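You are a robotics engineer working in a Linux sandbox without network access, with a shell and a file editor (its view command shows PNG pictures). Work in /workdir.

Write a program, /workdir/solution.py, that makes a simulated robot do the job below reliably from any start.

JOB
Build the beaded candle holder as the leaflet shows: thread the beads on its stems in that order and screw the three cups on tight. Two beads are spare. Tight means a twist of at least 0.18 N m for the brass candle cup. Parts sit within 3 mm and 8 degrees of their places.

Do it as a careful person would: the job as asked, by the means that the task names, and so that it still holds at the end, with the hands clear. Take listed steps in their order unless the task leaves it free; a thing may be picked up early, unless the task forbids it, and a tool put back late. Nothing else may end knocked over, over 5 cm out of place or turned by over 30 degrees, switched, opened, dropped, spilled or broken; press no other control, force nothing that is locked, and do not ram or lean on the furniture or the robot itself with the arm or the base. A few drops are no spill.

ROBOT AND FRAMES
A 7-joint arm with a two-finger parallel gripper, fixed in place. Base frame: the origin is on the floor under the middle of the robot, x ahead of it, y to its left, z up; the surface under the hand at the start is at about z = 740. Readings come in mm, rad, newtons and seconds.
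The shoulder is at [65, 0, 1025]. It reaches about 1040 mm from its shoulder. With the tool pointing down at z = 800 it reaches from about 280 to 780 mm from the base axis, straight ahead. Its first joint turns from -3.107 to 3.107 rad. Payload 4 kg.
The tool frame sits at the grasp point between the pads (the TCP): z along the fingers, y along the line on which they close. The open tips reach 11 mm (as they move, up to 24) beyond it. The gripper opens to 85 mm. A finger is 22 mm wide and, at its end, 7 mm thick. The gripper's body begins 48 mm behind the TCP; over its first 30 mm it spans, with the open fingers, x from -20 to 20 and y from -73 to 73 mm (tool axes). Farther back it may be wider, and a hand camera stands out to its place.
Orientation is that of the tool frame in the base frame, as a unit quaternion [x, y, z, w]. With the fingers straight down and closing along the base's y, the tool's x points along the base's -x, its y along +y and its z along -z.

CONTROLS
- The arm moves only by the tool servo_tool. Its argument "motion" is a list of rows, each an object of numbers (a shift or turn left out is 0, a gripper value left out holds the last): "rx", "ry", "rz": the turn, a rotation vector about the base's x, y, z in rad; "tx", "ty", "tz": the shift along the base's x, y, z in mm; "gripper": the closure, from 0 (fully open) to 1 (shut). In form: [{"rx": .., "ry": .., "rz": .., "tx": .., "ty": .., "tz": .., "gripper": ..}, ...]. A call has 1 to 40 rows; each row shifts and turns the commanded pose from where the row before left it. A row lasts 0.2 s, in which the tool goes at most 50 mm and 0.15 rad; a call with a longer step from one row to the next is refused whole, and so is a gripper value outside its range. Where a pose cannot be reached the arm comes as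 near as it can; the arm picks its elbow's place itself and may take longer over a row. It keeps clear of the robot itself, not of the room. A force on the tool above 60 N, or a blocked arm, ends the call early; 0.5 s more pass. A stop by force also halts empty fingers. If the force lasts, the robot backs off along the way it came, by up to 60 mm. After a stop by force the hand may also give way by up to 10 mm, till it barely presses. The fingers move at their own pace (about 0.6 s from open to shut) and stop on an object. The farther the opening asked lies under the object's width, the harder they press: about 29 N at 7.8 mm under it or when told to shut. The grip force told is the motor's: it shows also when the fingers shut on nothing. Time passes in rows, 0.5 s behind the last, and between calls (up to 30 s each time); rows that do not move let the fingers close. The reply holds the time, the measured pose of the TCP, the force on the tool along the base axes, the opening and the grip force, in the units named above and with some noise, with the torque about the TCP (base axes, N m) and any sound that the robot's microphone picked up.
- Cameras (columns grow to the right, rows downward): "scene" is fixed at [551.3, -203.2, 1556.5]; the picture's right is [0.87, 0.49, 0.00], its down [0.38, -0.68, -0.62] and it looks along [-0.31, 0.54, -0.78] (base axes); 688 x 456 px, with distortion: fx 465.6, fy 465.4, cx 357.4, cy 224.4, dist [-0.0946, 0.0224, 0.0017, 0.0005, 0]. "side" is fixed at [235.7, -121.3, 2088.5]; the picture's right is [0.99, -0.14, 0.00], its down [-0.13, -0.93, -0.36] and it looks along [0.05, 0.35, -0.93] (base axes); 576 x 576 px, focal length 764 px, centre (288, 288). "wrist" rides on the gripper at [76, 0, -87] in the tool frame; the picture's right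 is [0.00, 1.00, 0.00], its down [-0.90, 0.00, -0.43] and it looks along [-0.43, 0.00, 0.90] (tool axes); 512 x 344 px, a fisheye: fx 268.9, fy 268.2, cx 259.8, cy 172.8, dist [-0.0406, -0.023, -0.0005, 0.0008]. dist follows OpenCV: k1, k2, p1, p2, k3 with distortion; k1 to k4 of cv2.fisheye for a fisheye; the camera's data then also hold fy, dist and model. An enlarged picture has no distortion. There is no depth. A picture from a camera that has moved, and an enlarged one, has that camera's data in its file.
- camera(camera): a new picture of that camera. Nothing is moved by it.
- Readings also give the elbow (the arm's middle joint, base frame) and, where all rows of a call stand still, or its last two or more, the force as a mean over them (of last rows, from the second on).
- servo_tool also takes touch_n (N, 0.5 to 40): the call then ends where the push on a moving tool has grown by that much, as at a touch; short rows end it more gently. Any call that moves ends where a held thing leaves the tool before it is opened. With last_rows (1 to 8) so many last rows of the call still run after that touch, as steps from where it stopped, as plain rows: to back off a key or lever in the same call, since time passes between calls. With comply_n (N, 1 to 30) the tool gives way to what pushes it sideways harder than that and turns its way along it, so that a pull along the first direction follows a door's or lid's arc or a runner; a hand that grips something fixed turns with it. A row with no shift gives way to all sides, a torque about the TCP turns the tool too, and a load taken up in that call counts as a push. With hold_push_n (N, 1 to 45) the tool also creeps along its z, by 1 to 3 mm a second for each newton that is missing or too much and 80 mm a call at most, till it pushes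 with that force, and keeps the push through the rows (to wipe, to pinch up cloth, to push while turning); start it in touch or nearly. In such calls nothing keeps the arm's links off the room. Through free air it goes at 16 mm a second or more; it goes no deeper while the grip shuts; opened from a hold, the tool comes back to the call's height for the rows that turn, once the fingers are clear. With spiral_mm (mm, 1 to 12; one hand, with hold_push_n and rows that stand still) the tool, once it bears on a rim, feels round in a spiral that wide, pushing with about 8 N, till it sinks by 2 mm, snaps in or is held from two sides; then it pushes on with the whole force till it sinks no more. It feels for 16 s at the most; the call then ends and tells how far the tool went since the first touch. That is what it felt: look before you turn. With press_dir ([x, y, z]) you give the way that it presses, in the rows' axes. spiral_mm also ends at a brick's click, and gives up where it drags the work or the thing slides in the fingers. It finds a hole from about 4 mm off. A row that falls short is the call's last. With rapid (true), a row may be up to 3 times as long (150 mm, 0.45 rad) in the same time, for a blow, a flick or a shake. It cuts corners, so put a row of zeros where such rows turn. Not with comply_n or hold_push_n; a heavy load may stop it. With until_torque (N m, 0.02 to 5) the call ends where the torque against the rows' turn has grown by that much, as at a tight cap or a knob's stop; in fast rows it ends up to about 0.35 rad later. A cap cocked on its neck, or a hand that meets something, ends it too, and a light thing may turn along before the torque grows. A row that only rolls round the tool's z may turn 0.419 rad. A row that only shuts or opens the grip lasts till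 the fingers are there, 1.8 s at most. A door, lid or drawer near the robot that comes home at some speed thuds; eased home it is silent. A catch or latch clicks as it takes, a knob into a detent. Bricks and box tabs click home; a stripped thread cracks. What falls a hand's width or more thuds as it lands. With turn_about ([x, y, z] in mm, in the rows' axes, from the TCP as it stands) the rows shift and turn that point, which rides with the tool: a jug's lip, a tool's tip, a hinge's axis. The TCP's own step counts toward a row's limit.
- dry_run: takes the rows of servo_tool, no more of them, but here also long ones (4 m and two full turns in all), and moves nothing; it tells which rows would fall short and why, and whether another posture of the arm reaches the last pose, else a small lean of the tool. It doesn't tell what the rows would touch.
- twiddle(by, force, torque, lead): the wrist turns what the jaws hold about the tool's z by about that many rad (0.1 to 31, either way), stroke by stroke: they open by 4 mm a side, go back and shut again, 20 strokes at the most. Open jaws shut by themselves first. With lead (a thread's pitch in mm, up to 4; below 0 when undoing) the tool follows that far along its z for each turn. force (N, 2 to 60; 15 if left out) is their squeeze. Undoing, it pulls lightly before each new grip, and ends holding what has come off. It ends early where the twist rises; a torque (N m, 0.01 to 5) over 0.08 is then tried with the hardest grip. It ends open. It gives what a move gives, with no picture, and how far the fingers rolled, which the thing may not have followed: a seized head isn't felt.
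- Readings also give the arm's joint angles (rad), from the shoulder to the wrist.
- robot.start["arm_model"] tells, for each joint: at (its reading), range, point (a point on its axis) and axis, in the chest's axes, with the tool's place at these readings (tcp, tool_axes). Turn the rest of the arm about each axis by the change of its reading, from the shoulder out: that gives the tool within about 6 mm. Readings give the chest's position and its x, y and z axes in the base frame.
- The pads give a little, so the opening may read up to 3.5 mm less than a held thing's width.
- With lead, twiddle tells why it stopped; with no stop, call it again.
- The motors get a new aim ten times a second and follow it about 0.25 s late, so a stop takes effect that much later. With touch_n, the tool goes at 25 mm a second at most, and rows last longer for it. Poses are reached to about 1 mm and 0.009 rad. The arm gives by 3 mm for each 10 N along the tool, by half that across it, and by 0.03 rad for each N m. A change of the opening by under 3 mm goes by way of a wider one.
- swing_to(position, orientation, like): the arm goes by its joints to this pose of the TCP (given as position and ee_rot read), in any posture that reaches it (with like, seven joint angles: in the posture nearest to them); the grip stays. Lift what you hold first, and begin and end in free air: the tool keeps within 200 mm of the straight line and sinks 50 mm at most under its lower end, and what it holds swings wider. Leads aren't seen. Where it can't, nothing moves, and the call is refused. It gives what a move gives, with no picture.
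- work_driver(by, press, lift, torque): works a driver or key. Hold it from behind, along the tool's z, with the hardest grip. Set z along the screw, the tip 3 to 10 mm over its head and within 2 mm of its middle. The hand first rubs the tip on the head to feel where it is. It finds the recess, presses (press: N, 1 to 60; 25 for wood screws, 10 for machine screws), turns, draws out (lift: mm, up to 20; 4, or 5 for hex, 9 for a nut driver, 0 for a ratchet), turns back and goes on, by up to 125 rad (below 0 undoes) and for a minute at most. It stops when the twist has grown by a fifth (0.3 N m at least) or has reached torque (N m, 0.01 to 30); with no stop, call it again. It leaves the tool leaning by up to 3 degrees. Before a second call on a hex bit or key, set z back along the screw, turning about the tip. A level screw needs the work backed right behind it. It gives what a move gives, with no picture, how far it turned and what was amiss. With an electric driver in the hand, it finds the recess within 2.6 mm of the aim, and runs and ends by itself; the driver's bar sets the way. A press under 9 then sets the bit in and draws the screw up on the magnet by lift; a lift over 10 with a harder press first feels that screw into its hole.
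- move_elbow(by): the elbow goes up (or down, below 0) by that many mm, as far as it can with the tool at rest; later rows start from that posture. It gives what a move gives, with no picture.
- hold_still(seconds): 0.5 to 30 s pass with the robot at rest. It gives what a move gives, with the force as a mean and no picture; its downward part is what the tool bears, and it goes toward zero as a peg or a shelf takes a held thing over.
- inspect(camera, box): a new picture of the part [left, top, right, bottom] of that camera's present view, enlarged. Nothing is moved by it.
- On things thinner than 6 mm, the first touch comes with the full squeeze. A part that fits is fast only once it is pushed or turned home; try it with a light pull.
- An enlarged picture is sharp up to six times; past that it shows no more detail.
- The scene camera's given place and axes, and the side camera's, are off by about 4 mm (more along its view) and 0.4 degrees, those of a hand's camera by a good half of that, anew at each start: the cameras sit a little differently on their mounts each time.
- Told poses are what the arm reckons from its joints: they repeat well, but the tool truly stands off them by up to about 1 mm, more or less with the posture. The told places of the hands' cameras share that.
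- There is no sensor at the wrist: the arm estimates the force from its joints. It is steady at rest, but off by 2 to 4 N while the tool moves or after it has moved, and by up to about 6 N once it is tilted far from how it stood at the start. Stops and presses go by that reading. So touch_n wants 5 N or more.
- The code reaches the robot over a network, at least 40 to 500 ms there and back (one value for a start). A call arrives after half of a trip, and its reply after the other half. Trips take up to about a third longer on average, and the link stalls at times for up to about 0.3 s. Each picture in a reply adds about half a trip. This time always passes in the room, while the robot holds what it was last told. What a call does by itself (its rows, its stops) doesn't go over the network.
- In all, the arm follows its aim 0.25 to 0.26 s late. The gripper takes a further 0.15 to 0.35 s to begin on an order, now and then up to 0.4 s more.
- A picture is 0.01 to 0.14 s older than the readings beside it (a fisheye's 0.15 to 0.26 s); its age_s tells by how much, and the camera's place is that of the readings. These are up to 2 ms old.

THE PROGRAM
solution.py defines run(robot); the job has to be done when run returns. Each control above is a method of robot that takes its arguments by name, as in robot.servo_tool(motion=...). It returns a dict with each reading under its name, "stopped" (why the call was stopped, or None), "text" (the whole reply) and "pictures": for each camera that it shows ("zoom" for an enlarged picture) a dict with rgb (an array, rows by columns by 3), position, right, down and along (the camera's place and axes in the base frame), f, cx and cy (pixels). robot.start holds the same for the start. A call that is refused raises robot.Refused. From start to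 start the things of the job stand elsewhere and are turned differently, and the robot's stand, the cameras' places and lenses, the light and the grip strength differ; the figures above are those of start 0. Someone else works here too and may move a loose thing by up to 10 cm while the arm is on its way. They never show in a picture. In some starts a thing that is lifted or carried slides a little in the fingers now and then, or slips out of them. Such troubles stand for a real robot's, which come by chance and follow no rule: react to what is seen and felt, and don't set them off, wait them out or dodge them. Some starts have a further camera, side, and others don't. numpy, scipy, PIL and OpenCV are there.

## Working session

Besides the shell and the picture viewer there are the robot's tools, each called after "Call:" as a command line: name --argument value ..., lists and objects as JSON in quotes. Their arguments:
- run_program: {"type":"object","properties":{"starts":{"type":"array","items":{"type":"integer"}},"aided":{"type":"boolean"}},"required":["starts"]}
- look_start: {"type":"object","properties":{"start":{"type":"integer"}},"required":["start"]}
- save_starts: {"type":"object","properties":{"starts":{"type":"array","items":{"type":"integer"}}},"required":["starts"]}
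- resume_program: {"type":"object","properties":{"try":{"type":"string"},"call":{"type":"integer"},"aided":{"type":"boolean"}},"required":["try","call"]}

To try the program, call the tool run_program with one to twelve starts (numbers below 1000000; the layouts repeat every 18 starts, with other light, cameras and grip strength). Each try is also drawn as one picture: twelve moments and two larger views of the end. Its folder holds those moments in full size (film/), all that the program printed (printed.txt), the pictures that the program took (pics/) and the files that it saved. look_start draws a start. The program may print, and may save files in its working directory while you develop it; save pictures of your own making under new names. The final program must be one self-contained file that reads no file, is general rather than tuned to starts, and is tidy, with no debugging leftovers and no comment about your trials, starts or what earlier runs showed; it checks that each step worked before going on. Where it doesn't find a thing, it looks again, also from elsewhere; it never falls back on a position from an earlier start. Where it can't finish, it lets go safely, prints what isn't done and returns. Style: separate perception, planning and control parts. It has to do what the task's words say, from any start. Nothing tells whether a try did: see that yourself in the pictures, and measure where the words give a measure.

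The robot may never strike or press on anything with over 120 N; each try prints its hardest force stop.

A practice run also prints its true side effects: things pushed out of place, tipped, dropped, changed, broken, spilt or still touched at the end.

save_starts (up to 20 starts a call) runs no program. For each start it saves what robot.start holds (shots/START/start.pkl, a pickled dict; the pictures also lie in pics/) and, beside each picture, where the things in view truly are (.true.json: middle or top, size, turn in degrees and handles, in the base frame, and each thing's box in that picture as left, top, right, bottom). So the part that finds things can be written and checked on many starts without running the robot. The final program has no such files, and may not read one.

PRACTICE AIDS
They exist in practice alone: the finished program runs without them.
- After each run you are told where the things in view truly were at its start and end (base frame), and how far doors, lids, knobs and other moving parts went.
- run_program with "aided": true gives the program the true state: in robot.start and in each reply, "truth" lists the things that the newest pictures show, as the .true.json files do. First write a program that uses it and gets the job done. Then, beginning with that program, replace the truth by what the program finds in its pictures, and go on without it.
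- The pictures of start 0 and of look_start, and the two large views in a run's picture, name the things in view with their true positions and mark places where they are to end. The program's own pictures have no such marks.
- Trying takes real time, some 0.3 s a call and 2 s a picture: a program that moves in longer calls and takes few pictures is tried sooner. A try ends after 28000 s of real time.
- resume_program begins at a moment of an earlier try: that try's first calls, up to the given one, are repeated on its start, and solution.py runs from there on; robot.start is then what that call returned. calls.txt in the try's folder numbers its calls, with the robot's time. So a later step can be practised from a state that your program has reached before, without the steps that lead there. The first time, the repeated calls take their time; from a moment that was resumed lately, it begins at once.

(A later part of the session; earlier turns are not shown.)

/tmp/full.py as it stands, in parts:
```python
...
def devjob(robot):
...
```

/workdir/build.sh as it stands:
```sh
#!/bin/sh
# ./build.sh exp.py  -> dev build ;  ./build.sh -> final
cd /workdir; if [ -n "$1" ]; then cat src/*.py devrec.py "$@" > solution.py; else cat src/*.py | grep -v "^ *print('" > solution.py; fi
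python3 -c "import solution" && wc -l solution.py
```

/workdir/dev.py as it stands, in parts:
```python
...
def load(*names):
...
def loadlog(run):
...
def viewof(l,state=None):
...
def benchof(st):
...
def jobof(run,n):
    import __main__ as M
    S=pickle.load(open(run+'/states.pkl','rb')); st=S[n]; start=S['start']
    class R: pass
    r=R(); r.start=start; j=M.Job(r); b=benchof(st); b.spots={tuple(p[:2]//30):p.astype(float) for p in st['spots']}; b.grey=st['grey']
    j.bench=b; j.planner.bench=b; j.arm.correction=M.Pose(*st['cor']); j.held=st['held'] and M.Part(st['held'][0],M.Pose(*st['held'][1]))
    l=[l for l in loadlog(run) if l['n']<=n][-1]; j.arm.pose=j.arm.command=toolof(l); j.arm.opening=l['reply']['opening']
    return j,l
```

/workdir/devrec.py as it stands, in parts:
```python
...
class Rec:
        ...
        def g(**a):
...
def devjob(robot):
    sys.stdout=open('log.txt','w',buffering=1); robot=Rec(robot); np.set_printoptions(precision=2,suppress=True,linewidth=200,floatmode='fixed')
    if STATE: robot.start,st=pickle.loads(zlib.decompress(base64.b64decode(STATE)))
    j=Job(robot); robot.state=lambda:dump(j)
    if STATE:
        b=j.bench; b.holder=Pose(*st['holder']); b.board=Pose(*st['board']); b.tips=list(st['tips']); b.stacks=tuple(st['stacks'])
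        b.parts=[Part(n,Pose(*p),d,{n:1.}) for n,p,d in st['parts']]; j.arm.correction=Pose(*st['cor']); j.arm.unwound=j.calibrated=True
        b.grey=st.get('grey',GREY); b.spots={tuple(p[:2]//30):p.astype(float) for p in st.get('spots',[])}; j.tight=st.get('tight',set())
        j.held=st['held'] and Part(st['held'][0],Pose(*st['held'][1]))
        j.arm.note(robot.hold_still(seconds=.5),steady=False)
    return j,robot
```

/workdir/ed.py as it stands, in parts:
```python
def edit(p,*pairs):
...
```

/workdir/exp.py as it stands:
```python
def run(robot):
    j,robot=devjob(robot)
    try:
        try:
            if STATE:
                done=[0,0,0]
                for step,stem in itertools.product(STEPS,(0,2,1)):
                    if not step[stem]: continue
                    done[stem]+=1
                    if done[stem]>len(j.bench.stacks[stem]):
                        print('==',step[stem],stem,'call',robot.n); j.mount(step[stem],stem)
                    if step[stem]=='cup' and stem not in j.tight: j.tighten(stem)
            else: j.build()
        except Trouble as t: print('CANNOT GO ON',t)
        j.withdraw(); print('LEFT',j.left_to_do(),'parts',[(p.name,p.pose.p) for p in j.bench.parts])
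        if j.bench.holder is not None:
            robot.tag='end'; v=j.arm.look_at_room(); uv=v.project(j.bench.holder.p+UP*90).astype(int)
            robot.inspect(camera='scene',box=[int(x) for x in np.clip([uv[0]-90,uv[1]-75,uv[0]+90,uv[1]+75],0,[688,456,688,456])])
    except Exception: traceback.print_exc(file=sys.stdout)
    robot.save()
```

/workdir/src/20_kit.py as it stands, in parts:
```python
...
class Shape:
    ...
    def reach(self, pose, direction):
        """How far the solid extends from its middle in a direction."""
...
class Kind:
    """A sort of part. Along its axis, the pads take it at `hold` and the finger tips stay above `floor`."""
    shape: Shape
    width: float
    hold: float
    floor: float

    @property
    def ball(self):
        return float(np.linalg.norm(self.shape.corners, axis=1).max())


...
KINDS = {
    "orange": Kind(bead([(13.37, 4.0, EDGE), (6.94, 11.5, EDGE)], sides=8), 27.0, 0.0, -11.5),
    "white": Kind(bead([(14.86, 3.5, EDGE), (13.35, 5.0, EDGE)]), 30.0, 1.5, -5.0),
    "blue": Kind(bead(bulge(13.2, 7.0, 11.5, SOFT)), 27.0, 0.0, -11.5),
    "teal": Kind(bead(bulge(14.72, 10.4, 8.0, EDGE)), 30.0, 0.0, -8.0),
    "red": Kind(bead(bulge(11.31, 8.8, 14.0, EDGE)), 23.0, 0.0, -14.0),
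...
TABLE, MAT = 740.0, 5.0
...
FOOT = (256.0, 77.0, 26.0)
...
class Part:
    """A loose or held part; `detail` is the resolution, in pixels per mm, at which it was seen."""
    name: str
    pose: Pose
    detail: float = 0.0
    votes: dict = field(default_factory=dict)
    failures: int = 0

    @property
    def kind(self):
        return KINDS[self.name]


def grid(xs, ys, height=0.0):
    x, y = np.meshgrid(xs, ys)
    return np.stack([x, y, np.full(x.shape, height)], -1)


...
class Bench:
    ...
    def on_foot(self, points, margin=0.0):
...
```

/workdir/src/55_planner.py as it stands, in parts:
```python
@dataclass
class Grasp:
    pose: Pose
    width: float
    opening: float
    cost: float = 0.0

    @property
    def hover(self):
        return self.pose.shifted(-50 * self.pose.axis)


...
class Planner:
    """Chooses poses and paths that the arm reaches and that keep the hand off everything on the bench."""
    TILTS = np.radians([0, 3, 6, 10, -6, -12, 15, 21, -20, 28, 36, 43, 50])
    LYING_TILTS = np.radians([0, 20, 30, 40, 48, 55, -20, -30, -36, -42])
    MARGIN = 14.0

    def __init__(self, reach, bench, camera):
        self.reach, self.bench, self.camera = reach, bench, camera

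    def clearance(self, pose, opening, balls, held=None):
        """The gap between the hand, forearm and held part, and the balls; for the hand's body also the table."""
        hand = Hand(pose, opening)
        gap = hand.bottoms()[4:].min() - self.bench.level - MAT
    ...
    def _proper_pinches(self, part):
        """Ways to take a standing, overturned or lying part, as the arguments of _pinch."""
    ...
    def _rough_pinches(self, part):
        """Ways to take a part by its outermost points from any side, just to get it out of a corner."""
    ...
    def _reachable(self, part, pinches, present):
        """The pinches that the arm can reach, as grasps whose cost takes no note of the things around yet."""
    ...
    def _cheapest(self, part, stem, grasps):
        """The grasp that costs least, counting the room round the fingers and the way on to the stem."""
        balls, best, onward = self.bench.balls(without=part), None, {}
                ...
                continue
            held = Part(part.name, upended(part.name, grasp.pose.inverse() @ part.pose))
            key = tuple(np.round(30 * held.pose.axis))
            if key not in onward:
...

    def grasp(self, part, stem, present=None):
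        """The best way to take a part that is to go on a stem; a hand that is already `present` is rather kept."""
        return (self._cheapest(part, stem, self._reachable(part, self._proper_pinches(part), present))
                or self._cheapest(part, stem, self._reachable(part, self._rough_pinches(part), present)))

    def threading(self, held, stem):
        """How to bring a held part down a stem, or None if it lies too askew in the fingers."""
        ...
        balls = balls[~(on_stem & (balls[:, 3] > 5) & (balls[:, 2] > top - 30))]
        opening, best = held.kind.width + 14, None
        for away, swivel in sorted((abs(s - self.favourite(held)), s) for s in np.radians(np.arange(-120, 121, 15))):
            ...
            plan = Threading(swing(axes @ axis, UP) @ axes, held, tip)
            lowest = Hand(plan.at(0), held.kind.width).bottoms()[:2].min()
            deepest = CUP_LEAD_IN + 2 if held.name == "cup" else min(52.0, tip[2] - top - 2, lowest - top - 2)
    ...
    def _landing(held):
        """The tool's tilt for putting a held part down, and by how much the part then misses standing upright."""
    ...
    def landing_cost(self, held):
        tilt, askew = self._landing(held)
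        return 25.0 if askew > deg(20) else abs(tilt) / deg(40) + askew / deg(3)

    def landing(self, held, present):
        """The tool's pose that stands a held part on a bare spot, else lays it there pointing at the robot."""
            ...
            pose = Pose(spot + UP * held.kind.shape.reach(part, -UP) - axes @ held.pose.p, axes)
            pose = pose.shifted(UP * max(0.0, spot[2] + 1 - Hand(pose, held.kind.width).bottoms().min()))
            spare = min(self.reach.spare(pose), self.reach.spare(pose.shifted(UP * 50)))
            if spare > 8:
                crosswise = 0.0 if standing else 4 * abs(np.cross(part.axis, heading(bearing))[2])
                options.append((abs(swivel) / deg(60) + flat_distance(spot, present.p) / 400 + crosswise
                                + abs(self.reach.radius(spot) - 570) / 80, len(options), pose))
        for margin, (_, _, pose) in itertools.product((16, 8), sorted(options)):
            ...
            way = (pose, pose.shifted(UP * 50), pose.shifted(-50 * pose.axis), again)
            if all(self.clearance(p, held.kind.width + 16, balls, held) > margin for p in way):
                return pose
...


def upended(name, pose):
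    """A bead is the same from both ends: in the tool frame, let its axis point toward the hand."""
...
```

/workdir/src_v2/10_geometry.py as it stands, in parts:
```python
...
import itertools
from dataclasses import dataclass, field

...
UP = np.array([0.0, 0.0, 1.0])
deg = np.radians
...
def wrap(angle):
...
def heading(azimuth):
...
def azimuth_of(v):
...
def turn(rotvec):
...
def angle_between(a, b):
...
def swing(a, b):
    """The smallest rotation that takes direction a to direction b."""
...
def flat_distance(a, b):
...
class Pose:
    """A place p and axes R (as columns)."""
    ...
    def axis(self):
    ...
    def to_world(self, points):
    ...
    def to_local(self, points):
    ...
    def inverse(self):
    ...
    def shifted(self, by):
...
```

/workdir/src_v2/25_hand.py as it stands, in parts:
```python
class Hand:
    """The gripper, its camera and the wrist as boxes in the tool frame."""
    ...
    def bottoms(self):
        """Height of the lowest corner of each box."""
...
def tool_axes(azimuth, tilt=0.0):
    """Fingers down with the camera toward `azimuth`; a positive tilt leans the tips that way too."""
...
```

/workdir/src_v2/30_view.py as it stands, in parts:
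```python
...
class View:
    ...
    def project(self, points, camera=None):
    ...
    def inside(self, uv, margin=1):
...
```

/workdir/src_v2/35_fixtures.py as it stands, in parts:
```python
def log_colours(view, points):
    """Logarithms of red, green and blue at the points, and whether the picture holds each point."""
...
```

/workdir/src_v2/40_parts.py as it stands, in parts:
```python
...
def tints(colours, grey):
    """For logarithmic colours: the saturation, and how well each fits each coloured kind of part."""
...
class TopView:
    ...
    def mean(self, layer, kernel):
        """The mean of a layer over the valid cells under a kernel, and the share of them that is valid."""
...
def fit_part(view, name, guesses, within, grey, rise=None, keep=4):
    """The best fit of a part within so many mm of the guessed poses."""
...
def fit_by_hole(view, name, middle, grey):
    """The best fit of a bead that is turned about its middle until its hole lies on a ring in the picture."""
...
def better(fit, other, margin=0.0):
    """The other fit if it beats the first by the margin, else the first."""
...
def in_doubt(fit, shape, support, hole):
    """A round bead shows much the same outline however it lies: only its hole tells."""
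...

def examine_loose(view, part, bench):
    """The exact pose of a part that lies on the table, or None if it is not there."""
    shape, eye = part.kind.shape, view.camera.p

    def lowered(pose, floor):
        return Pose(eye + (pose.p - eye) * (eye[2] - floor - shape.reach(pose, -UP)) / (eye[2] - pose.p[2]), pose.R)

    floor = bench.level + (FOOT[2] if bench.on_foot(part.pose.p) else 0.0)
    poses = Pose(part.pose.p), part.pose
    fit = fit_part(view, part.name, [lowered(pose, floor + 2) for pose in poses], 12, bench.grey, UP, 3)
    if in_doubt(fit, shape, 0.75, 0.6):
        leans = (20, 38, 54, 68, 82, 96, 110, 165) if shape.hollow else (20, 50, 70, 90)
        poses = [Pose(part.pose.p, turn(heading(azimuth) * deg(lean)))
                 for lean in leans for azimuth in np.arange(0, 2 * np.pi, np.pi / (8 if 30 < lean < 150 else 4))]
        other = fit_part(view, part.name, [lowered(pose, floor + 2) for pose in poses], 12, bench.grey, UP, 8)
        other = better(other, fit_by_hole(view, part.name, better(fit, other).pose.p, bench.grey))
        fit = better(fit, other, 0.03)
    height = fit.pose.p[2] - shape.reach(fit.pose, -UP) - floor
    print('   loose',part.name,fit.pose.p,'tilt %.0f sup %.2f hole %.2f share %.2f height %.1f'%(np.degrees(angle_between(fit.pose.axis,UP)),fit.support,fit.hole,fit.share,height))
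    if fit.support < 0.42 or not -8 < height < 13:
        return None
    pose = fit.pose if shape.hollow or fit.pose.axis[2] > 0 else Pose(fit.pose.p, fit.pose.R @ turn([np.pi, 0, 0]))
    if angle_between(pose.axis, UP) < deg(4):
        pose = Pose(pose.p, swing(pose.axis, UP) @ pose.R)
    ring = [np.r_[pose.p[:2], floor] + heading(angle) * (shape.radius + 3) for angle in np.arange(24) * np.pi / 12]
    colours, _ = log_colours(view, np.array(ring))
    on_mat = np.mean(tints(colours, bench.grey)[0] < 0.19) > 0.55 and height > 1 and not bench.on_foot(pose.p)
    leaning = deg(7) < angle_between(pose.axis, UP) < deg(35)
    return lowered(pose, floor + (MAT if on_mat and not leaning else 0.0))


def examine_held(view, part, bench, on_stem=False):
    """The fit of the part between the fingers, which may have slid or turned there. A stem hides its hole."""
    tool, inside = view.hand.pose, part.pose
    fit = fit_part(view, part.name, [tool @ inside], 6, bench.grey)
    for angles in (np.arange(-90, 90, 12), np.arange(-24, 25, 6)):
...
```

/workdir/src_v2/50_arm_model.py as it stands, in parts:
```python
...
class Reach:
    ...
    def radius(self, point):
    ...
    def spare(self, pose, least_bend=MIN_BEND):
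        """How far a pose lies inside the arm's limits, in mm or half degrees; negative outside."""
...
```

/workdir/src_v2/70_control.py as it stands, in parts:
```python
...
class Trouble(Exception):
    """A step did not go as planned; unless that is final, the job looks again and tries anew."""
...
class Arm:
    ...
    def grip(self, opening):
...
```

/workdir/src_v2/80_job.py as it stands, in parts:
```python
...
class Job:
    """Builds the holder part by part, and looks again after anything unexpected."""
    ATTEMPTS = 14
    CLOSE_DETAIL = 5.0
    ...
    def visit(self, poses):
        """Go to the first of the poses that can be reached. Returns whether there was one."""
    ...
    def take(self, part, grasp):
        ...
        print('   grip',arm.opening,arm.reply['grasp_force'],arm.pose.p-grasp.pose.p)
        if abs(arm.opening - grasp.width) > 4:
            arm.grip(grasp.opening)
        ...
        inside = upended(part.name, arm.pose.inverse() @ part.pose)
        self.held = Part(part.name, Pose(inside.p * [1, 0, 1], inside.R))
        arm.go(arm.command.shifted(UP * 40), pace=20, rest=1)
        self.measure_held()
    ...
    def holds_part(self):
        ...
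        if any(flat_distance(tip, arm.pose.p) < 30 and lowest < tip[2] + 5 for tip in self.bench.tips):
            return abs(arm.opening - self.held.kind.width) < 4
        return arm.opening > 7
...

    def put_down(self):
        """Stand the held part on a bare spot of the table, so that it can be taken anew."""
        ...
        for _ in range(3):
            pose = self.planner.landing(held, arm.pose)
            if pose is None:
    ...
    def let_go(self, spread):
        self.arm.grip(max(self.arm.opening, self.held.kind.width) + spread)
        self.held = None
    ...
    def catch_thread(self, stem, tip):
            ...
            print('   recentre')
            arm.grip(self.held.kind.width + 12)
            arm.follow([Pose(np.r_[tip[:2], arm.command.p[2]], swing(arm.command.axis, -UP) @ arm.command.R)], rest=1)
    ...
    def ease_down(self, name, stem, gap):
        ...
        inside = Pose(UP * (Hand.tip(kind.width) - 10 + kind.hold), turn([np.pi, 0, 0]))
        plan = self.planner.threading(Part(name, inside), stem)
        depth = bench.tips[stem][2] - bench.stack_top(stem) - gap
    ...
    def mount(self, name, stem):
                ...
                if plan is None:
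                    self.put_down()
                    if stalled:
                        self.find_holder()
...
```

```bash
cd /workdir && python3 - <<'E'
from ed import edit
edit('src/20_kit.py',
(('    """A loose or held part;','    @property\n    def kind'),'''    """A loose or held part, seen at `detail` pixels per mm; the fingers hold it where it has that `width`."""
    name: str
    pose: Pose
    detail: float = 0.0
    votes: dict = field(default_factory=dict)
    failures: int = 0
    width: float = 0.0

'''))
edit('src/40_parts.py',
(("def examine_loose(","def examine_held("),'''def examine_loose(view, part, bench):
    """The exact pose of a part that lies on the table or on the holder's foot, or None if it is not there."""
    shape, eye = part.kind.shape, view.camera.p
    floors = [bench.level] + [bench.level + FOOT[2]] * bool(bench.on_foot(part.pose.p, 25))

    def lowered(pose, floor):
        return Pose(eye + (pose.p - eye) * (eye[2] - floor - shape.reach(pose, -UP)) / (eye[2] - pose.p[2]), pose.R)

    def search(poses, keep):
        return max((fit_part(view, part.name, [lowered(pose, floor + 2) for pose in poses], 12, bench.grey, UP, keep)
                    for floor in floors), key=lambda fit: fit.merit)

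    fit = search([Pose(part.pose.p), part.pose], 3)
    if in_doubt(fit, shape, 0.75, 0.6):
        leans = (20, 38, 54, 68, 82, 96, 110, 165) if shape.hollow else (20, 50, 70, 90)
        other = search([Pose(part.pose.p, turn(heading(azimuth) * deg(lean))) for lean in leans
                        for azimuth in np.arange(0, 2 * np.pi, np.pi / (8 if 30 < lean < 150 else 4))], 8)
        other = better(other, fit_by_hole(view, part.name, better(fit, other).pose.p, bench.grey))
        fit = better(fit, other, 0.03)
    bottom = fit.pose.p[2] - shape.reach(fit.pose, -UP)
    floor = min(floors, key=lambda floor: abs(bottom - floor - 2))
    print('   loose',part.name,fit.pose.p,'tilt %.0f sup %.2f hole %.2f share %.2f height %.1f floor %.0f'%(np.degrees(angle_between(fit.pose.axis,UP)),fit.support,fit.hole,fit.share,bottom-floor,floor))
    if fit.support < (0.48 if shape.hollow else 0.42) or not -8 < bottom - floor < 13:
        return None
    pose = fit.pose if shape.hollow or fit.pose.axis[2] > 0 else Pose(fit.pose.p, fit.pose.R @ turn([np.pi, 0, 0]))
    if angle_between(pose.axis, UP) < deg(4):
        pose = Pose(pose.p, swing(pose.axis, UP) @ pose.R)
    ring = [np.r_[pose.p[:2], floor] + heading(angle) * (shape.radius + 3) for angle in np.arange(24) * np.pi / 12]
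    colours, _ = log_colours(view, np.array(ring))
    on_mat = np.mean(tints(colours, bench.grey)[0] < 0.19) > 0.55 and bottom > floor + 1 and floor == bench.level
    leaning = deg(7) < angle_between(pose.axis, UP) < deg(35)
    return lowered(pose, floor + (MAT if on_mat and not leaning else 0.0))


'''))
edit('src/55_planner.py',
("""class Grasp:
    pose: Pose
    width: float
    opening: float
    cost: float = 0.0
""",'''class Grasp:
    """Where the tool closes from that opening on that width; the part may turn out narrower by `give`."""
    pose: Pose
    width: float
    opening: float
    cost: float = 0.0
    give: float = 4.0
'''),
("            held = Part(part.name, upended(part.name, grasp.pose.inverse() @ part.pose))\n","            held = Part(part.name, upended(part.name, grasp.pose.inverse() @ part.pose), width=grasp.width)\n"),
("""        return (self._cheapest(part, stem, self._reachable(part, self._proper_pinches(part), present))
                or self._cheapest(part, stem, self._reachable(part, self._rough_pinches(part), present)))
""","""        for pinches, give in ((self._proper_pinches, 4.0), (self._rough_pinches, 12.0)):
            if grasp := self._cheapest(part, stem, self._reachable(part, pinches(part), present)):
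                return replace(grasp, give=give)
        return None
"""),
("opening, best = held.kind.width + 14, None","opening, best = held.width + 14, None"),
("Hand(plan.at(0), held.kind.width)","Hand(plan.at(0), held.width)"),
("Hand(pose, held.kind.width)","Hand(pose, held.width)"),
("self.clearance(p, held.kind.width + 16,","self.clearance(p, held.width + 16,"),
("""                crosswise = 0.0 if standing else 4 * abs(np.cross(part.axis, heading(bearing))[2])
                options.append((abs(swivel) / deg(60) + flat_distance(spot, present.p) / 400 + crosswise
""","""                mouth = abs(wrap(azimuth_of(-part.axis) - bearing))
                awry = 0.0 if standing else 3 * (mouth if held.name == "cup" else min(mouth, np.pi - mouth))
                options.append((abs(swivel) / deg(60) + flat_distance(spot, present.p) / 400 + awry
"""))
edit('src/10_geometry.py',("from dataclasses import dataclass, field","from dataclasses import dataclass, field, replace"))
edit('src/80_job.py',
("        if abs(arm.opening - grasp.width) > 4:","        if not max(grasp.width - grasp.give, 6) < arm.opening < grasp.width + 4:"),
("""        self.held = Part(part.name, Pose(inside.p * [1, 0, 1], inside.R))
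""","""        width = grasp.width if abs(arm.opening - grasp.width) < 4 else arm.opening
        self.held = Part(part.name, Pose(inside.p * [1, 0, 1], inside.R), width=width)
"""),
("abs(arm.opening - self.held.kind.width) < 4","abs(arm.opening - self.held.width) < 4"),
("max(self.arm.opening, self.held.kind.width) + spread","max(self.arm.opening, self.held.width) + spread"),
("arm.grip(self.held.kind.width + 12)","arm.grip(self.held.width + 12)"),
("self.planner.threading(Part(name, inside), stem)","self.planner.threading(Part(name, inside, width=kind.width), stem)"))
edit('devrec.py',("Part(st['held'][0],Pose(*st['held'][1]))","Part(st['held'][0],Pose(*st['held'][1]),width=KINDS[st['held'][0]].width)"))
edit('dev.py',("M.Part(st['held'][0],M.Pose(*st['held'][1]))","M.Part(st['held'][0],M.Pose(*st['held'][1]),width=M.KINDS[st['held'][0]].width)"))
E
grep -n "kind.width" src/*.py | cut -c1-150
cat > t48.py <<'E'
# chains of grasp -> landing for lying parts on the open table
from dev import *; load()
import multiprocessing as mp, collections
runs=sorted(glob.glob('runs/045_*'))
def late(r):
    S=pickle.load(open(r+'/states.pkl','rb')); n=max(k for k in S if k!='start' and S[k] and sum(map(len,S[k]['stacks']))==16); return jobof(r,n)[0]
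J=[late(r) for r in runs]
def one(seed):
    rng=np.random.default_rng(seed); j=J[seed%len(J)]; b=j.bench; P=j.planner
    name,lean=[('cup',112),('cup',52),('cup',180),('red',90),('blue',90)][seed//len(J)%5]; sh=KINDS[name].shape
    b.stacks=tuple(s[:5 if name=='cup' else 3] for s in b.stacks); keep=[p for p in b.parts if p.name in('green','pink')]
    def at(p,az,lean):
        R=turn(heading(az+np.pi/2)*deg(lean)); return Pose(np.r_[p[:2],740+sh.reach(Pose(p,R),-UP)],R)
    while True:
        p=b.holder.to_world([rng.uniform(-220,220),rng.uniform(-200,110),0])
        if not b.on_foot(p,45) and all(flat_distance(p,q.pose.p)>50 for q in keep): break
    part=Part(name,at(p,rng.uniform(0,6.3),lean)); hist=[]; res='loop'
    for k in range(5):
        b.parts=keep+[part]; g=P.grasp(part,1)
        if g is None: res='nograsp'; break
        held=Part(name,upended(name,g.pose.inverse()@part.pose),width=g.width); b.parts=list(keep)
        if P.threading(held,1): res='ok'; break
        pose=P.landing(held,g.pose)
        if pose is None: res='noland'; break
        q=pose@held.pose; a=np.degrees(angle_between(q.axis,UP)); hist.append(round(a))
        new=(0 if a<28 else 52 if a<85 else 112 if a<150 else 180) if name=='cup' else (0 if min(a,180-a)<28 else 90)
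        part=Part(name,at(q.p,azimuth_of(q.axis),new))
    return (name,lean),res,hist,seed,round(P.reach.radius(p))
with mp.Pool(2) as p: R=p.map(one,range(int(sys.argv[1])))
D=collections.defaultdict(list)
for r in R: D[r[0]].append(r)
for k in sorted(D): print(k,collections.Counter((r[1],len(r[2])) for r in D[k]),[r[1:] for r in D[k] if r[1]!='ok'][:6])
E
OMP_NUM_THREADS=1 python3 t48.py 200
```

```text
src/55_planner.py:163:            ways = [(swing(UP, pose.axis) @ tool_axes(side, tilt), kind.hold, kind.width)
src/55_planner.py:171:            ways = [(tool_axes(along + swivel, tilt), kind.hold, kind.width)
src/80_job.py:356:        inside = Pose(UP * (Hand.tip(kind.width) - 10 + kind.hold), turn([np.pi, 0, 0]))
src/80_job.py:357:        plan = self.planner.threading(Part(name, inside, width=kind.width), stem)
src/80_job.py:360:            arm.grip(kind.width + 14)
src/80_job.py:364:                arm.grip(kind.width + 14)
('blue', 90) Counter({('ok', 0): 30, ('ok', 1): 9, ('loop', 5): 1}) [('loop', [90, 90, 90, 90, 90], 141, 638)]
('cup', 52) Counter({('ok', 1): 23, ('ok', 0): 16, ('noland', 0): 1}) [('noland', [], 113, 721)]
('cup', 112) Counter({('ok', 2): 16, ('ok', 1): 15, ('loop', 5): 9}) [('loop', [112, 112, 112, 112, 112], 2, 505), ('loop', [112, 112, 112, 112, 112], 9, 467), ('loop', [112, 112, 112, 112, 112], 51, 436), ('loop', [112, 112, 112, 112, 112], 52, 366), ('loop', [151, 132, 112, 112, 112], 53, 776), ('loop', [151, 132, 112, 112, 112], 108, 577)]
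('cup', 180) Counter({('loop', 5): 30, ('ok', 2): 7, ('ok', 3): 3}) [('loop', [132, 112, 112, 112, 112], 20, 419), ('loop', [132, 112, 112, 112, 112], 21, 356), ('loop', [132, 112, 112, 112, 112], 22, 454), ('loop', [132, 112, 112, 112, 112], 24, 460), ('loop', [132, 112, 112, 112, 112], 27, 528), ('loop', [132, 112, 112, 112, 112], 28, 389)]
('red', 90) Counter({('ok', 0): 29, ('ok', 1): 8, ('loop', 5): 2, ('noland', 0): 1}) [('noland', [], 131, 383), ('loop', [90, 90, 90, 90, 90], 132, 629), ('loop', [90, 90, 90, 90, 90], 188, 681)]
```

```bash
cd /workdir && sed -e 's/^with mp.Pool.*/for s in sys.argv[1:]: print(one(int(s)))\nsys.exit()/' -e "s/^        held=Part(name,upended/        print('  at',b.holder.to_local(part.pose.p),'r %.0f mouth %.0f cost %.1f tilt %.0f'%(P.reach.radius(part.pose.p),np.degrees(wrap(azimuth_of(-part.pose.axis)-P.reach.bearing(part.pose.p))),g.cost,np.degrees(angle_between(g.pose.axis,-UP))),len(b.spots))\n&/" t48.py > t49.py; python3 t49.py 2 9 20 21 141 132
```

```text
  at [-104.89 -107.47   20.51] r 505 mouth 77 cost 33.5 tilt 0 32
  at [-141.17  -96.16   20.51] r 537 mouth 0 cost 32.0 tilt 0 32
  at [-141.17  -96.16   20.51] r 537 mouth 0 cost 32.0 tilt 0 32
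  at [-141.17  -96.16   20.51] r 537 mouth 0 cost 32.0 tilt 0 32
  at [-141.17  -96.16   20.51] r 537 mouth 0 cost 32.0 tilt 0 32
(('cup', 112), 'loop', [112, 112, 112, 112, 112], 2, 505)
  at [ 162.91 -111.09   20.5 ] r 467 mouth -5 cost 32.1 tilt 0 54
  at [-136.42 -109.09   20.52] r 545 mouth -8 cost 32.0 tilt 0 54
  at [-136.42 -109.09   20.52] r 545 mouth -8 cost 32.0 tilt 0 54
  at [-136.42 -109.09   20.52] r 545 mouth -8 cost 32.0 tilt 0 54
  at [-136.42 -109.09   20.52] r 545 mouth -8 cost 32.0 tilt 0 54
(('cup', 112), 'loop', [112, 112, 112, 112, 112], 9, 467)
  at [ -39.97 -177.79   19.  ] r 419 mouth 137 cost 37.2 tilt 48 31
  at [-244.9  -144.9    20.51] r 580 mouth 0 cost 32.0 tilt 0 31
  at [-244.9  -144.9    20.51] r 580 mouth 0 cost 32.0 tilt 0 31
  at [-244.9  -144.9    20.51] r 580 mouth 0 cost 32.0 tilt 0 31
  at [-244.9  -144.9    20.51] r 580 mouth 0 cost 32.0 tilt 0 31
(('cup', 180), 'loop', [132, 112, 112, 112, 112], 20, 419)
  at [  92.31 -172.38   19.  ] r 356 mouth 3 cost 37.6 tilt 48 30
  at [149.51  93.26  20.51] r 624 mouth 0 cost 32.0 tilt 0 30
  at [149.51  93.26  20.51] r 624 mouth 0 cost 32.0 tilt 0 30
  at [149.51  93.26  20.51] r 624 mouth 0 cost 32.0 tilt 0 30
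  at [149.51  93.26  20.51] r 624 mouth 0 cost 32.0 tilt 0 30
(('cup', 180), 'loop', [132, 112, 112, 112, 112], 21, 356)
  at [103.97 109.18  13.17] r 638 mouth 137 cost 32.7 tilt 0 30
  at [119.87  90.86  13.18] r 620 mouth -8 cost 32.0 tilt 0 30
  at [119.87  90.86  13.18] r 620 mouth -8 cost 32.0 tilt 0 30
  at [119.87  90.86  13.18] r 620 mouth -8 cost 32.0 tilt 0 30
  at [119.87  90.86  13.18] r 620 mouth -8 cost 32.0 tilt 0 30
(('blue', 90), 'loop', [90, 90, 90, 90, 90], 141, 638)
  at [16.8  91.59 11.29] r 629 mouth 153 cost 32.4 tilt 0 32
  at [32.14 96.06 11.29] r 629 mouth -8 cost 32.0 tilt 0 32
  at [32.14 96.06 11.29] r 629 mouth -8 cost 32.0 tilt 0 32
  at [32.14 96.06 11.29] r 629 mouth -8 cost 32.0 tilt 0 32
  at [32.14 96.06 11.29] r 629 mouth -8 cost 32.0 tilt 0 32
(('red', 90), 'loop', [90, 90, 90, 90, 90], 132, 629)
```

```bash
cd /workdir && python3 - <<'E'
from ed import edit
edit('src/55_planner.py',
(("    def landing(self, held, present):","def upended("),'''    def _put(self, held, spot, side, standing):
        """The tool's pose that has a held part on a spot, with the camera toward that side."""
        tilt = self._landing(held)[0] if standing else 0.0
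        axes = tool_axes(side, tilt)
        axis = axes @ held.pose.axis
        if standing:
            axes = swing(axis, UP + heading(side) * (axis @ heading(side)) * (abs(tilt) > deg(39))) @ axes
        elif held.name != "cup":
            axes = swing(axis, axis * [1, 1, 0]) @ axes
        height = held.kind.shape.reach(Pose(spot, axes @ held.pose.R), -UP)
        pose = Pose(spot + UP * height - axes @ held.pose.p, axes)
        return pose.shifted(UP * max(0.0, spot[2] + 1 - Hand(pose, held.width).bottoms().min()))

    def _landings(self, held, present, standing):
        """Poses with room to put a held part down and to take it again, one for each bare spot, best first."""
        balls, options, used = self.bench.balls(), [], set()
        for (key, spot), swivel in itertools.product(self.bench.spots.items(), np.radians(np.arange(-135, 136, 22.5))):
            bearing = self.reach.bearing(spot)
            pose = self._put(held, spot, bearing + swivel, standing)
            if min(self.reach.spare(pose), self.reach.spare(pose.shifted(UP * 50))) > 8:
                mouth = abs(wrap(azimuth_of(-pose.R @ held.pose.axis) - bearing))
                awry = 0.0 if standing else 3 * (mouth if held.name == "cup" else min(mouth, np.pi - mouth))
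                options.append((abs(swivel) / deg(60) + flat_distance(spot, present.p) / 400 + awry
                                + abs(self.reach.radius(spot) - 570) / 80, len(options), key, pose))
        for margin, (_, _, key, pose) in itertools.product((16, 8), sorted(options)):
            again = Pose(pose.to_world(held.pose.p) + UP * 20, tool_axes(self.reach.bearing(pose.p)))
            way = (pose, pose.shifted(UP * 50), pose.shifted(-50 * pose.axis), again)
            if key not in used and all(self.clearance(p, held.width + 16, balls, held) > margin for p in way):
                used.add(key)
                yield pose

    def landing(self, held, present, stem):
        """The tool's pose that stands a held part on a bare spot, else lays it where the next grasp can right it."""
        tilt, askew = self._landing(held)
        standing = askew < deg(32 if held.name == "cup" else 22) or abs(tilt) < deg(30) and askew < deg(40)
        first = None
        for pose in itertools.islice(self._landings(held, present, standing), 40):
            first = first or pose
            if standing:
                break
            grasp = self.grasp(Part(held.name, upright(held.name, pose @ held.pose)), stem)
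            if grasp and grasp.cost < self.HOPELESS:
                return pose
        return first


def upright(name, pose):
    """A bead is the same from both ends: in the base frame, let its axis point up."""
    return Pose(pose.p, pose.R @ turn([np.pi, 0, 0])) if name != "cup" and pose.axis[2] < 0 else pose


'''),
("    MARGIN = 14.0\n","    MARGIN, HOPELESS = 14.0, 25.0\n"),
("return 25.0 if askew > deg(20)","return self.HOPELESS if askew > deg(20)"))
edit('src/80_job.py',("    def put_down(self):","    def put_down(self, stem=1):"),("self.planner.landing(held, arm.pose)","self.planner.landing(held, arm.pose, stem)"),("                    self.put_down()\n                    if stalled","                    self.put_down(stem)\n                    if stalled"))
E
tail -12 src/55_planner.py; grep -n "upended\|upright(" src/*.py | cut -c1-160; sed -i 's/P.landing(held,g.pose)/P.landing(held,g.pose,1)/' t48.py t49.py; time OMP_NUM_THREADS=1 python3 t48.py 200
```

```text
def upright(name, pose):
    """A bead is the same from both ends: in the base frame, let its axis point up."""
    return Pose(pose.p, pose.R @ turn([np.pi, 0, 0])) if name != "cup" and pose.axis[2] < 0 else pose


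def upended(name, pose):
    """A bead is the same from both ends: in the tool frame, let its axis point toward the hand."""
    if name != "cup" and pose.axis[2] > 0:
        return Pose(pose.p, pose.R @ turn([np.pi, 0, 0]))
    return pose
src/55_planner.py:218:            held = Part(part.name, upended(part.name, grasp.pose.inverse() @ part.pose), width=grasp.width)
src/55_planner.py:328:            grasp = self.grasp(Part(held.name, upright(held.name, pose @ held.pose)), stem)
src/55_planner.py:334:def upright(name, pose):
src/55_planner.py:339:def upended(name, pose):
src/80_job.py:212:        inside = upended(part.name, arm.pose.inverse() @ part.pose)
src/80_job.py:232:        inside = upended(held.name, arm.pose.inverse() @ fit.pose)
('blue', 90) Counter({('ok', 0): 30, ('ok', 1): 9, ('ok', 2): 1}) []
('cup', 52) Counter({('ok', 1): 23, ('ok', 0): 16, ('noland', 0): 1}) [('noland', [], 113, 721)]
('cup', 112) Counter({('ok', 2): 23, ('ok', 1): 15, ('ok', 4): 2}) []
('cup', 180) Counter({('ok', 3): 32, ('ok', 2): 7, ('ok', 4): 1}) []
('red', 90) Counter({('ok', 0): 29, ('ok', 1): 9, ('noland', 0): 1, ('ok', 2): 1}) [('noland', [], 131, 383)]
real	2m12.939s
user	4m16.924s
sys	0m0.249s
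```

```bash
cd /workdir && python3 - <<'E'
from ed import edit
import re
edit('src/55_planner.py',
(("        standing = askew < deg(32 if",None),'''        if askew < deg(32 if held.name == "cup" else 22) or abs(tilt) < deg(30) and askew < deg(40):
            if pose := next(self._landings(held, present, standing=True), None):
                return pose
        poses = list(itertools.islice(self._landings(held, present, standing=False), 40))
        for pose in poses:
            grasp = self.grasp(Part(held.name, end_toward(UP, held.name, pose @ held.pose)), stem)
            if grasp and grasp.cost < self.HOPELESS:
                return pose
        return poses[0] if poses else None
'''),
("upended(part.name, grasp.pose","end_toward(-UP, part.name, grasp.pose"))
edit('src/80_job.py',("upended(part.name,","end_toward(-UP, part.name,"),("upended(held.name,","end_toward(-UP, held.name,"),("ATTEMPTS = 14","ATTEMPTS = 18"))
edit('src/20_kit.py',("def grid(xs, ys",'''def end_toward(direction, name, pose):
    """A bead is the same from both ends: the same pose with its axis toward that side. A cup's pose stays."""
    if name != "cup" and pose.axis @ direction < 0:
        return Pose(pose.p, pose.R @ turn([np.pi, 0, 0]))
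    return pose


def grid(xs, ys'''))
edit('src/40_parts.py',("    pose = fit.pose if shape.hollow or fit.pose.axis[2] > 0 else Pose(fit.pose.p, fit.pose.R @ turn([np.pi, 0, 0]))\n","    pose = end_toward(UP, part.name, fit.pose)\n"))
E
sed -i 's/upended(\([a-z.]*\),/end_toward(-UP,\1,/' t45.py t46.py t47.py t48.py t49.py
cat > t50.py <<'E'
from dev import *; load()
import multiprocessing as mp, io, contextlib
def one(run):
    out=[run]; L=loadlog(run); last=None
    for i,l in enumerate(L):
        st=l['state']
        if l['cam']!='zoom' or not st or st['held'] or not st['parts'] or L[i-1]['cam']!='wrist': continue
        v=viewof(l); b=benchof(st); b.grey=st['grey']
        p=min(b.parts,key=lambda p:np.linalg.norm(v.project(p.pose.p)-v.size/2))
        if not b.on_foot(p.pose.p,25): continue
        if last is not None and flat_distance(last,p.pose.p)<.5: continue
        last=p.pose.p; f=io.StringIO()
        with contextlib.redirect_stdout(f): t=time.time(); r=examine_loose(v,p,b)
        out.append('%d %s %s %.1fs %s'%(l['n'],b.holder.to_local(p.pose.p).round(),f.getvalue().strip(),time.time()-t,'NONE' if r is None else ''))
    return '\n'.join(out[:9])
with mp.Pool(2) as p:
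    for o in p.imap(one,sys.argv[1:]): print(o)
E
OMP_NUM_THREADS=1 python3 t50.py runs/047_*
```

```text
runs/047_start18
142 [-31. -36.  20.] loose cup [254.97 509.04 786.22] tilt 0 sup 0.81 hole 0.00 share 1.00 height 1.2 floor 766 0.3s 
runs/047_start19
runs/047_start20
66 [-58. -38.  20.] loose cup [537.55 257.88 786.36] tilt 0 sup 0.79 hole 0.00 share 1.00 height 1.3 floor 766 0.3s 
69 [-59. -32.  39.] loose cup [536.63 257.81 786.2 ] tilt 0 sup 0.79 hole 0.00 share 1.00 height 1.1 floor 766 0.2s 
72 [-60. -36.  20.] loose cup [537.4  257.96 786.18] tilt 0 sup 0.89 hole 0.00 share 1.00 height 1.1 floor 766 0.3s 
99 [-59. -33.  39.] loose cup [536.65 258.06 786.04] tilt 1 sup 0.84 hole 0.00 share 1.00 height 0.9 floor 766 0.2s 
127 [-63. -44.  20.] loose cup [537.07 257.93 786.11] tilt 0 sup 0.96 hole 0.00 share 0.99 height 1.1 floor 766 0.2s 
131 [-62. -32.  21.] loose cup [536.7  258.42 786.15] tilt 1 sup 0.83 hole 0.00 share 1.00 height 1.0 floor 766 0.3s 
134 [-61. -36.  20.] loose cup [537.65 257.78 786.22] tilt 0 sup 0.91 hole 0.00 share 1.00 height 1.2 floor 766 0.2s 
189 [-18. -39.  20.] loose cup [542.   206.46 786.15] tilt 166 sup 0.43 hole 0.00 share 0.85 height -1.8 floor 766 1.8s NONE
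runs/047_start21
84 [-49. -37.  20.] loose cup [536.2  387.99 785.76] tilt 0 sup 0.79 hole 0.00 share 1.00 height 0.7 floor 766 0.2s 
87 [-42. -35.  39.] loose cup [536.3  388.29 785.74] tilt 0 sup 0.90 hole 0.00 share 1.00 height 0.7 floor 766 0.3s 
90 [-49. -39.  20.] loose cup [536.29 387.96 786.21] tilt 0 sup 0.79 hole 0.00 share 1.00 height 1.2 floor 766 0.2s 
94 [-38. -39.  20.] loose cup [536.04 388.32 786.12] tilt 0 sup 0.88 hole 0.00 share 0.97 height 1.1 floor 766 0.3s 
98 [-40. -39.  20.] loose cup [536.21 388.18 785.79] tilt 0 sup 0.89 hole 0.00 share 1.00 height 0.7 floor 766 0.3s 
123 [-40. -47.  20.] loose cup [536.85 387.84 765.85] tilt 52 sup 0.34 hole 0.00 share 1.00 height 5.0 floor 740 1.9s NONE
152 [-40. -46.  20.] loose cup [535.95 388.22 785.63] tilt 0 sup 0.96 hole 0.00 share 1.00 height 0.6 floor 766 0.2s 
156 [-36. -33.  21.] loose cup [535.5  388.39 785.75] tilt 0 sup 0.79 hole 0.00 share 1.00 height 0.7 floor 766 0.2s 
runs/047_start22
100 [ 41. -32.  39.] loose cup [446.37 459.03 786.  ] tilt 0 sup 0.89 hole 0.00 share 1.00 height 1.0 floor 766 0.3s 
133 [-20. -40.  20.] loose cup [398.53 500.07 785.62] tilt 0 sup 0.82 hole 0.00 share 1.00 height 0.6 floor 766 0.2s 
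137 [-22. -35.  39.] loose cup [397.75 498.99 785.61] tilt 0 sup 0.73 hole 0.00 share 1.00 height 0.6 floor 766 1.9s 
141 [-21. -39.  20.] loose cup [398.26 500.03 786.14] tilt 0 sup 0.89 hole 0.00 share 1.00 height 1.1 floor 766 0.3s 
153 [-31. -10.  39.] loose cup [408.46 522.51 786.04] tilt 0 sup 0.78 hole 0.00 share 1.00 height 0.9 floor 766 0.2s 
156 [-32.  -8.  39.] loose cup [408.48 522.82 786.27] tilt 0 sup 0.87 hole 0.00 share 1.00 height 1.2 floor 766 0.3s 
224 [-33. -11.  39.] loose cup [408.24 523.09 786.2 ] tilt 0 sup 0.83 hole 0.00 share 1.00 height 1.1 floor 766 0.3s 
278 [-32. -13.  39.] loose cup [407.92 522.84 786.07] tilt 0 sup 0.79 hole 0.00 share 1.00 height 1.0 floor 766 0.3s 
runs/047_start23
90 [-58. -61.  23.] loose cup [285.51 435.79 762.36] tilt 77 sup 0.74 hole 0.00 share 1.00 height -0.8 floor 740 1.8s 
runs/047_start24
169 [-51. -44.  20.] loose cup [530.8  201.26 785.8 ] tilt 0 sup 0.90 hole 0.00 share 1.00 height 0.8 floor 766 0.2s 
181 [-52. -41.  21.] loose cup [529.93 200.46 784.82] tilt 0 sup 0.80 hole 0.00 share 1.00 height -0.2 floor 766 0.2s 
269 [-61. -31.  39.] loose cup [539.38 210.35 786.08] tilt 0 sup 0.90 hole 0.00 share 1.00 height 1.1 floor 766 0.2s 
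runs/047_start25
66 [ 38. -63.  20.] loose cup [385.18 473.28 759.77] tilt 0 sup 0.74 hole 0.00 share 1.00 height 0.7 floor 740 1.9s 
83 [-29. -39.  20.] loose cup [359.76 540.75 785.72] tilt 0 sup 0.89 hole 0.00 share 1.00 height 0.7 floor 766 0.2s 
87 [-28. -37.  20.] loose cup [359.61 540.68 785.71] tilt 0 sup 0.89 hole 0.00 share 1.00 height 0.7 floor 766 0.2s 
120 [ -4. -61.  20.] loose cup [356.75 503.12 760.51] tilt 110 sup 0.65 hole 0.00 share 1.00 height 0.1 floor 740 1.9s 
268 [ -4. -62.  20.] loose cup [356.71 502.91 760.58] tilt 110 sup 0.66 hole 0.00 share 1.00 height 0.2 floor 740 1.9s 
415 [ -3. -61.  20.] loose cup [356.64 503.3  760.79] tilt 110 sup 0.65 hole 0.00 share 1.00 height 0.4 floor 740 1.8s 
464 [ -3. -62.  20.] loose cup [356.4  503.11 760.47] tilt 110 sup 0.66 hole 0.00 share 1.00 height 0.1 floor 740 1.8s 
513 [ -5. -61.  20.] loose cup [356.73 503.18 760.58] tilt 110 sup 0.64 hole 0.00 share 1.00 height 0.2 floor 740 1.9s 
```

```bash
cd /workdir && python3 - <<'E'
from ed import edit
edit('src/40_parts.py',
("""    floors = [bench.level] + [bench.level + FOOT[2]] * bool(bench.on_foot(part.pose.p, 25))
""","""    floors, within = ([bench.level, bench.level + FOOT[2]], 20) if bench.on_foot(part.pose.p, 25) else ([bench.level], 12)
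"""),
("""        return max((fit_part(view, part.name, [lowered(pose, floor + 2) for pose in poses], 12, bench.grey, UP, keep)
                    for floor in floors), key=lambda fit: fit.merit)
""","""        guesses = ([lowered(pose, floor + 2) for pose in poses] for floor in floors)
        return max((fit_part(view, part.name, some, within, bench.grey, UP, keep) for some in guesses),
                   key=lambda fit: fit.merit)
"""))
edit('src/40_parts.py',("""    floors, within = ([bench.level, bench.level + FOOT[2]], 20) if bench.on_foot(part.pose.p, 25) else ([bench.level], 12)
""","""    floors, within = [bench.level], 12
    if bench.on_foot(part.pose.p, 25):
        floors, within = [bench.level, bench.level + FOOT[2]], 20
"""))
E
OMP_NUM_THREADS=1 python3 t50.py runs/047_start2{0,1} | grep "^189\|^123\|NONE"
python3 - <<'E'
s=open('/workdir/exp.py').read()
s=s.replace("    j,robot=devjob(robot)\n","""    j,robot=devjob(robot)
    rng=np.random.default_rng(int(abs(robot.start['pictures']['scene']['position'][0])*100)%9973 if 'scene' in robot.start['pictures'] else 1)
    when=set(rng.choice(np.arange(3,16),4,replace=False).tolist()+[int(rng.integers(16,19))]); realins=j.insert
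    def insert(plan):
        k=sum(map(len,j.bench.stacks))
        if k not in when: return realins(plan)
        when.remove(k); a=j.arm
        j.visit([a.command.shifted(np.array([rng.uniform(-25,25),rng.uniform(-25,25),rng.uniform(15,30)]))])
        print('== DROP',j.held.name,j.bench.holder.to_local(a.pose.p),'t',a.reply['time'],'call',robot.n)
        a.grip(60); a.grip(0); raise Trouble('dropped')
    j.insert=insert
""",1)
open('/workdir/exp4.py','w').write(s)
E
./build.sh exp4.py
```

```text
189 [-18. -39.  20.] loose cup [540.39 203.89 786.08] tilt 0 sup 0.79 hole 0.00 share 0.83 height 1.1 floor 766 0.2s 
123 [-40. -47.  20.] loose cup [541.28 388.79 766.74] tilt 36 sup 0.38 hole 0.00 share 1.00 height 4.5 floor 740 2.0s NONE
2199 solution.py
```

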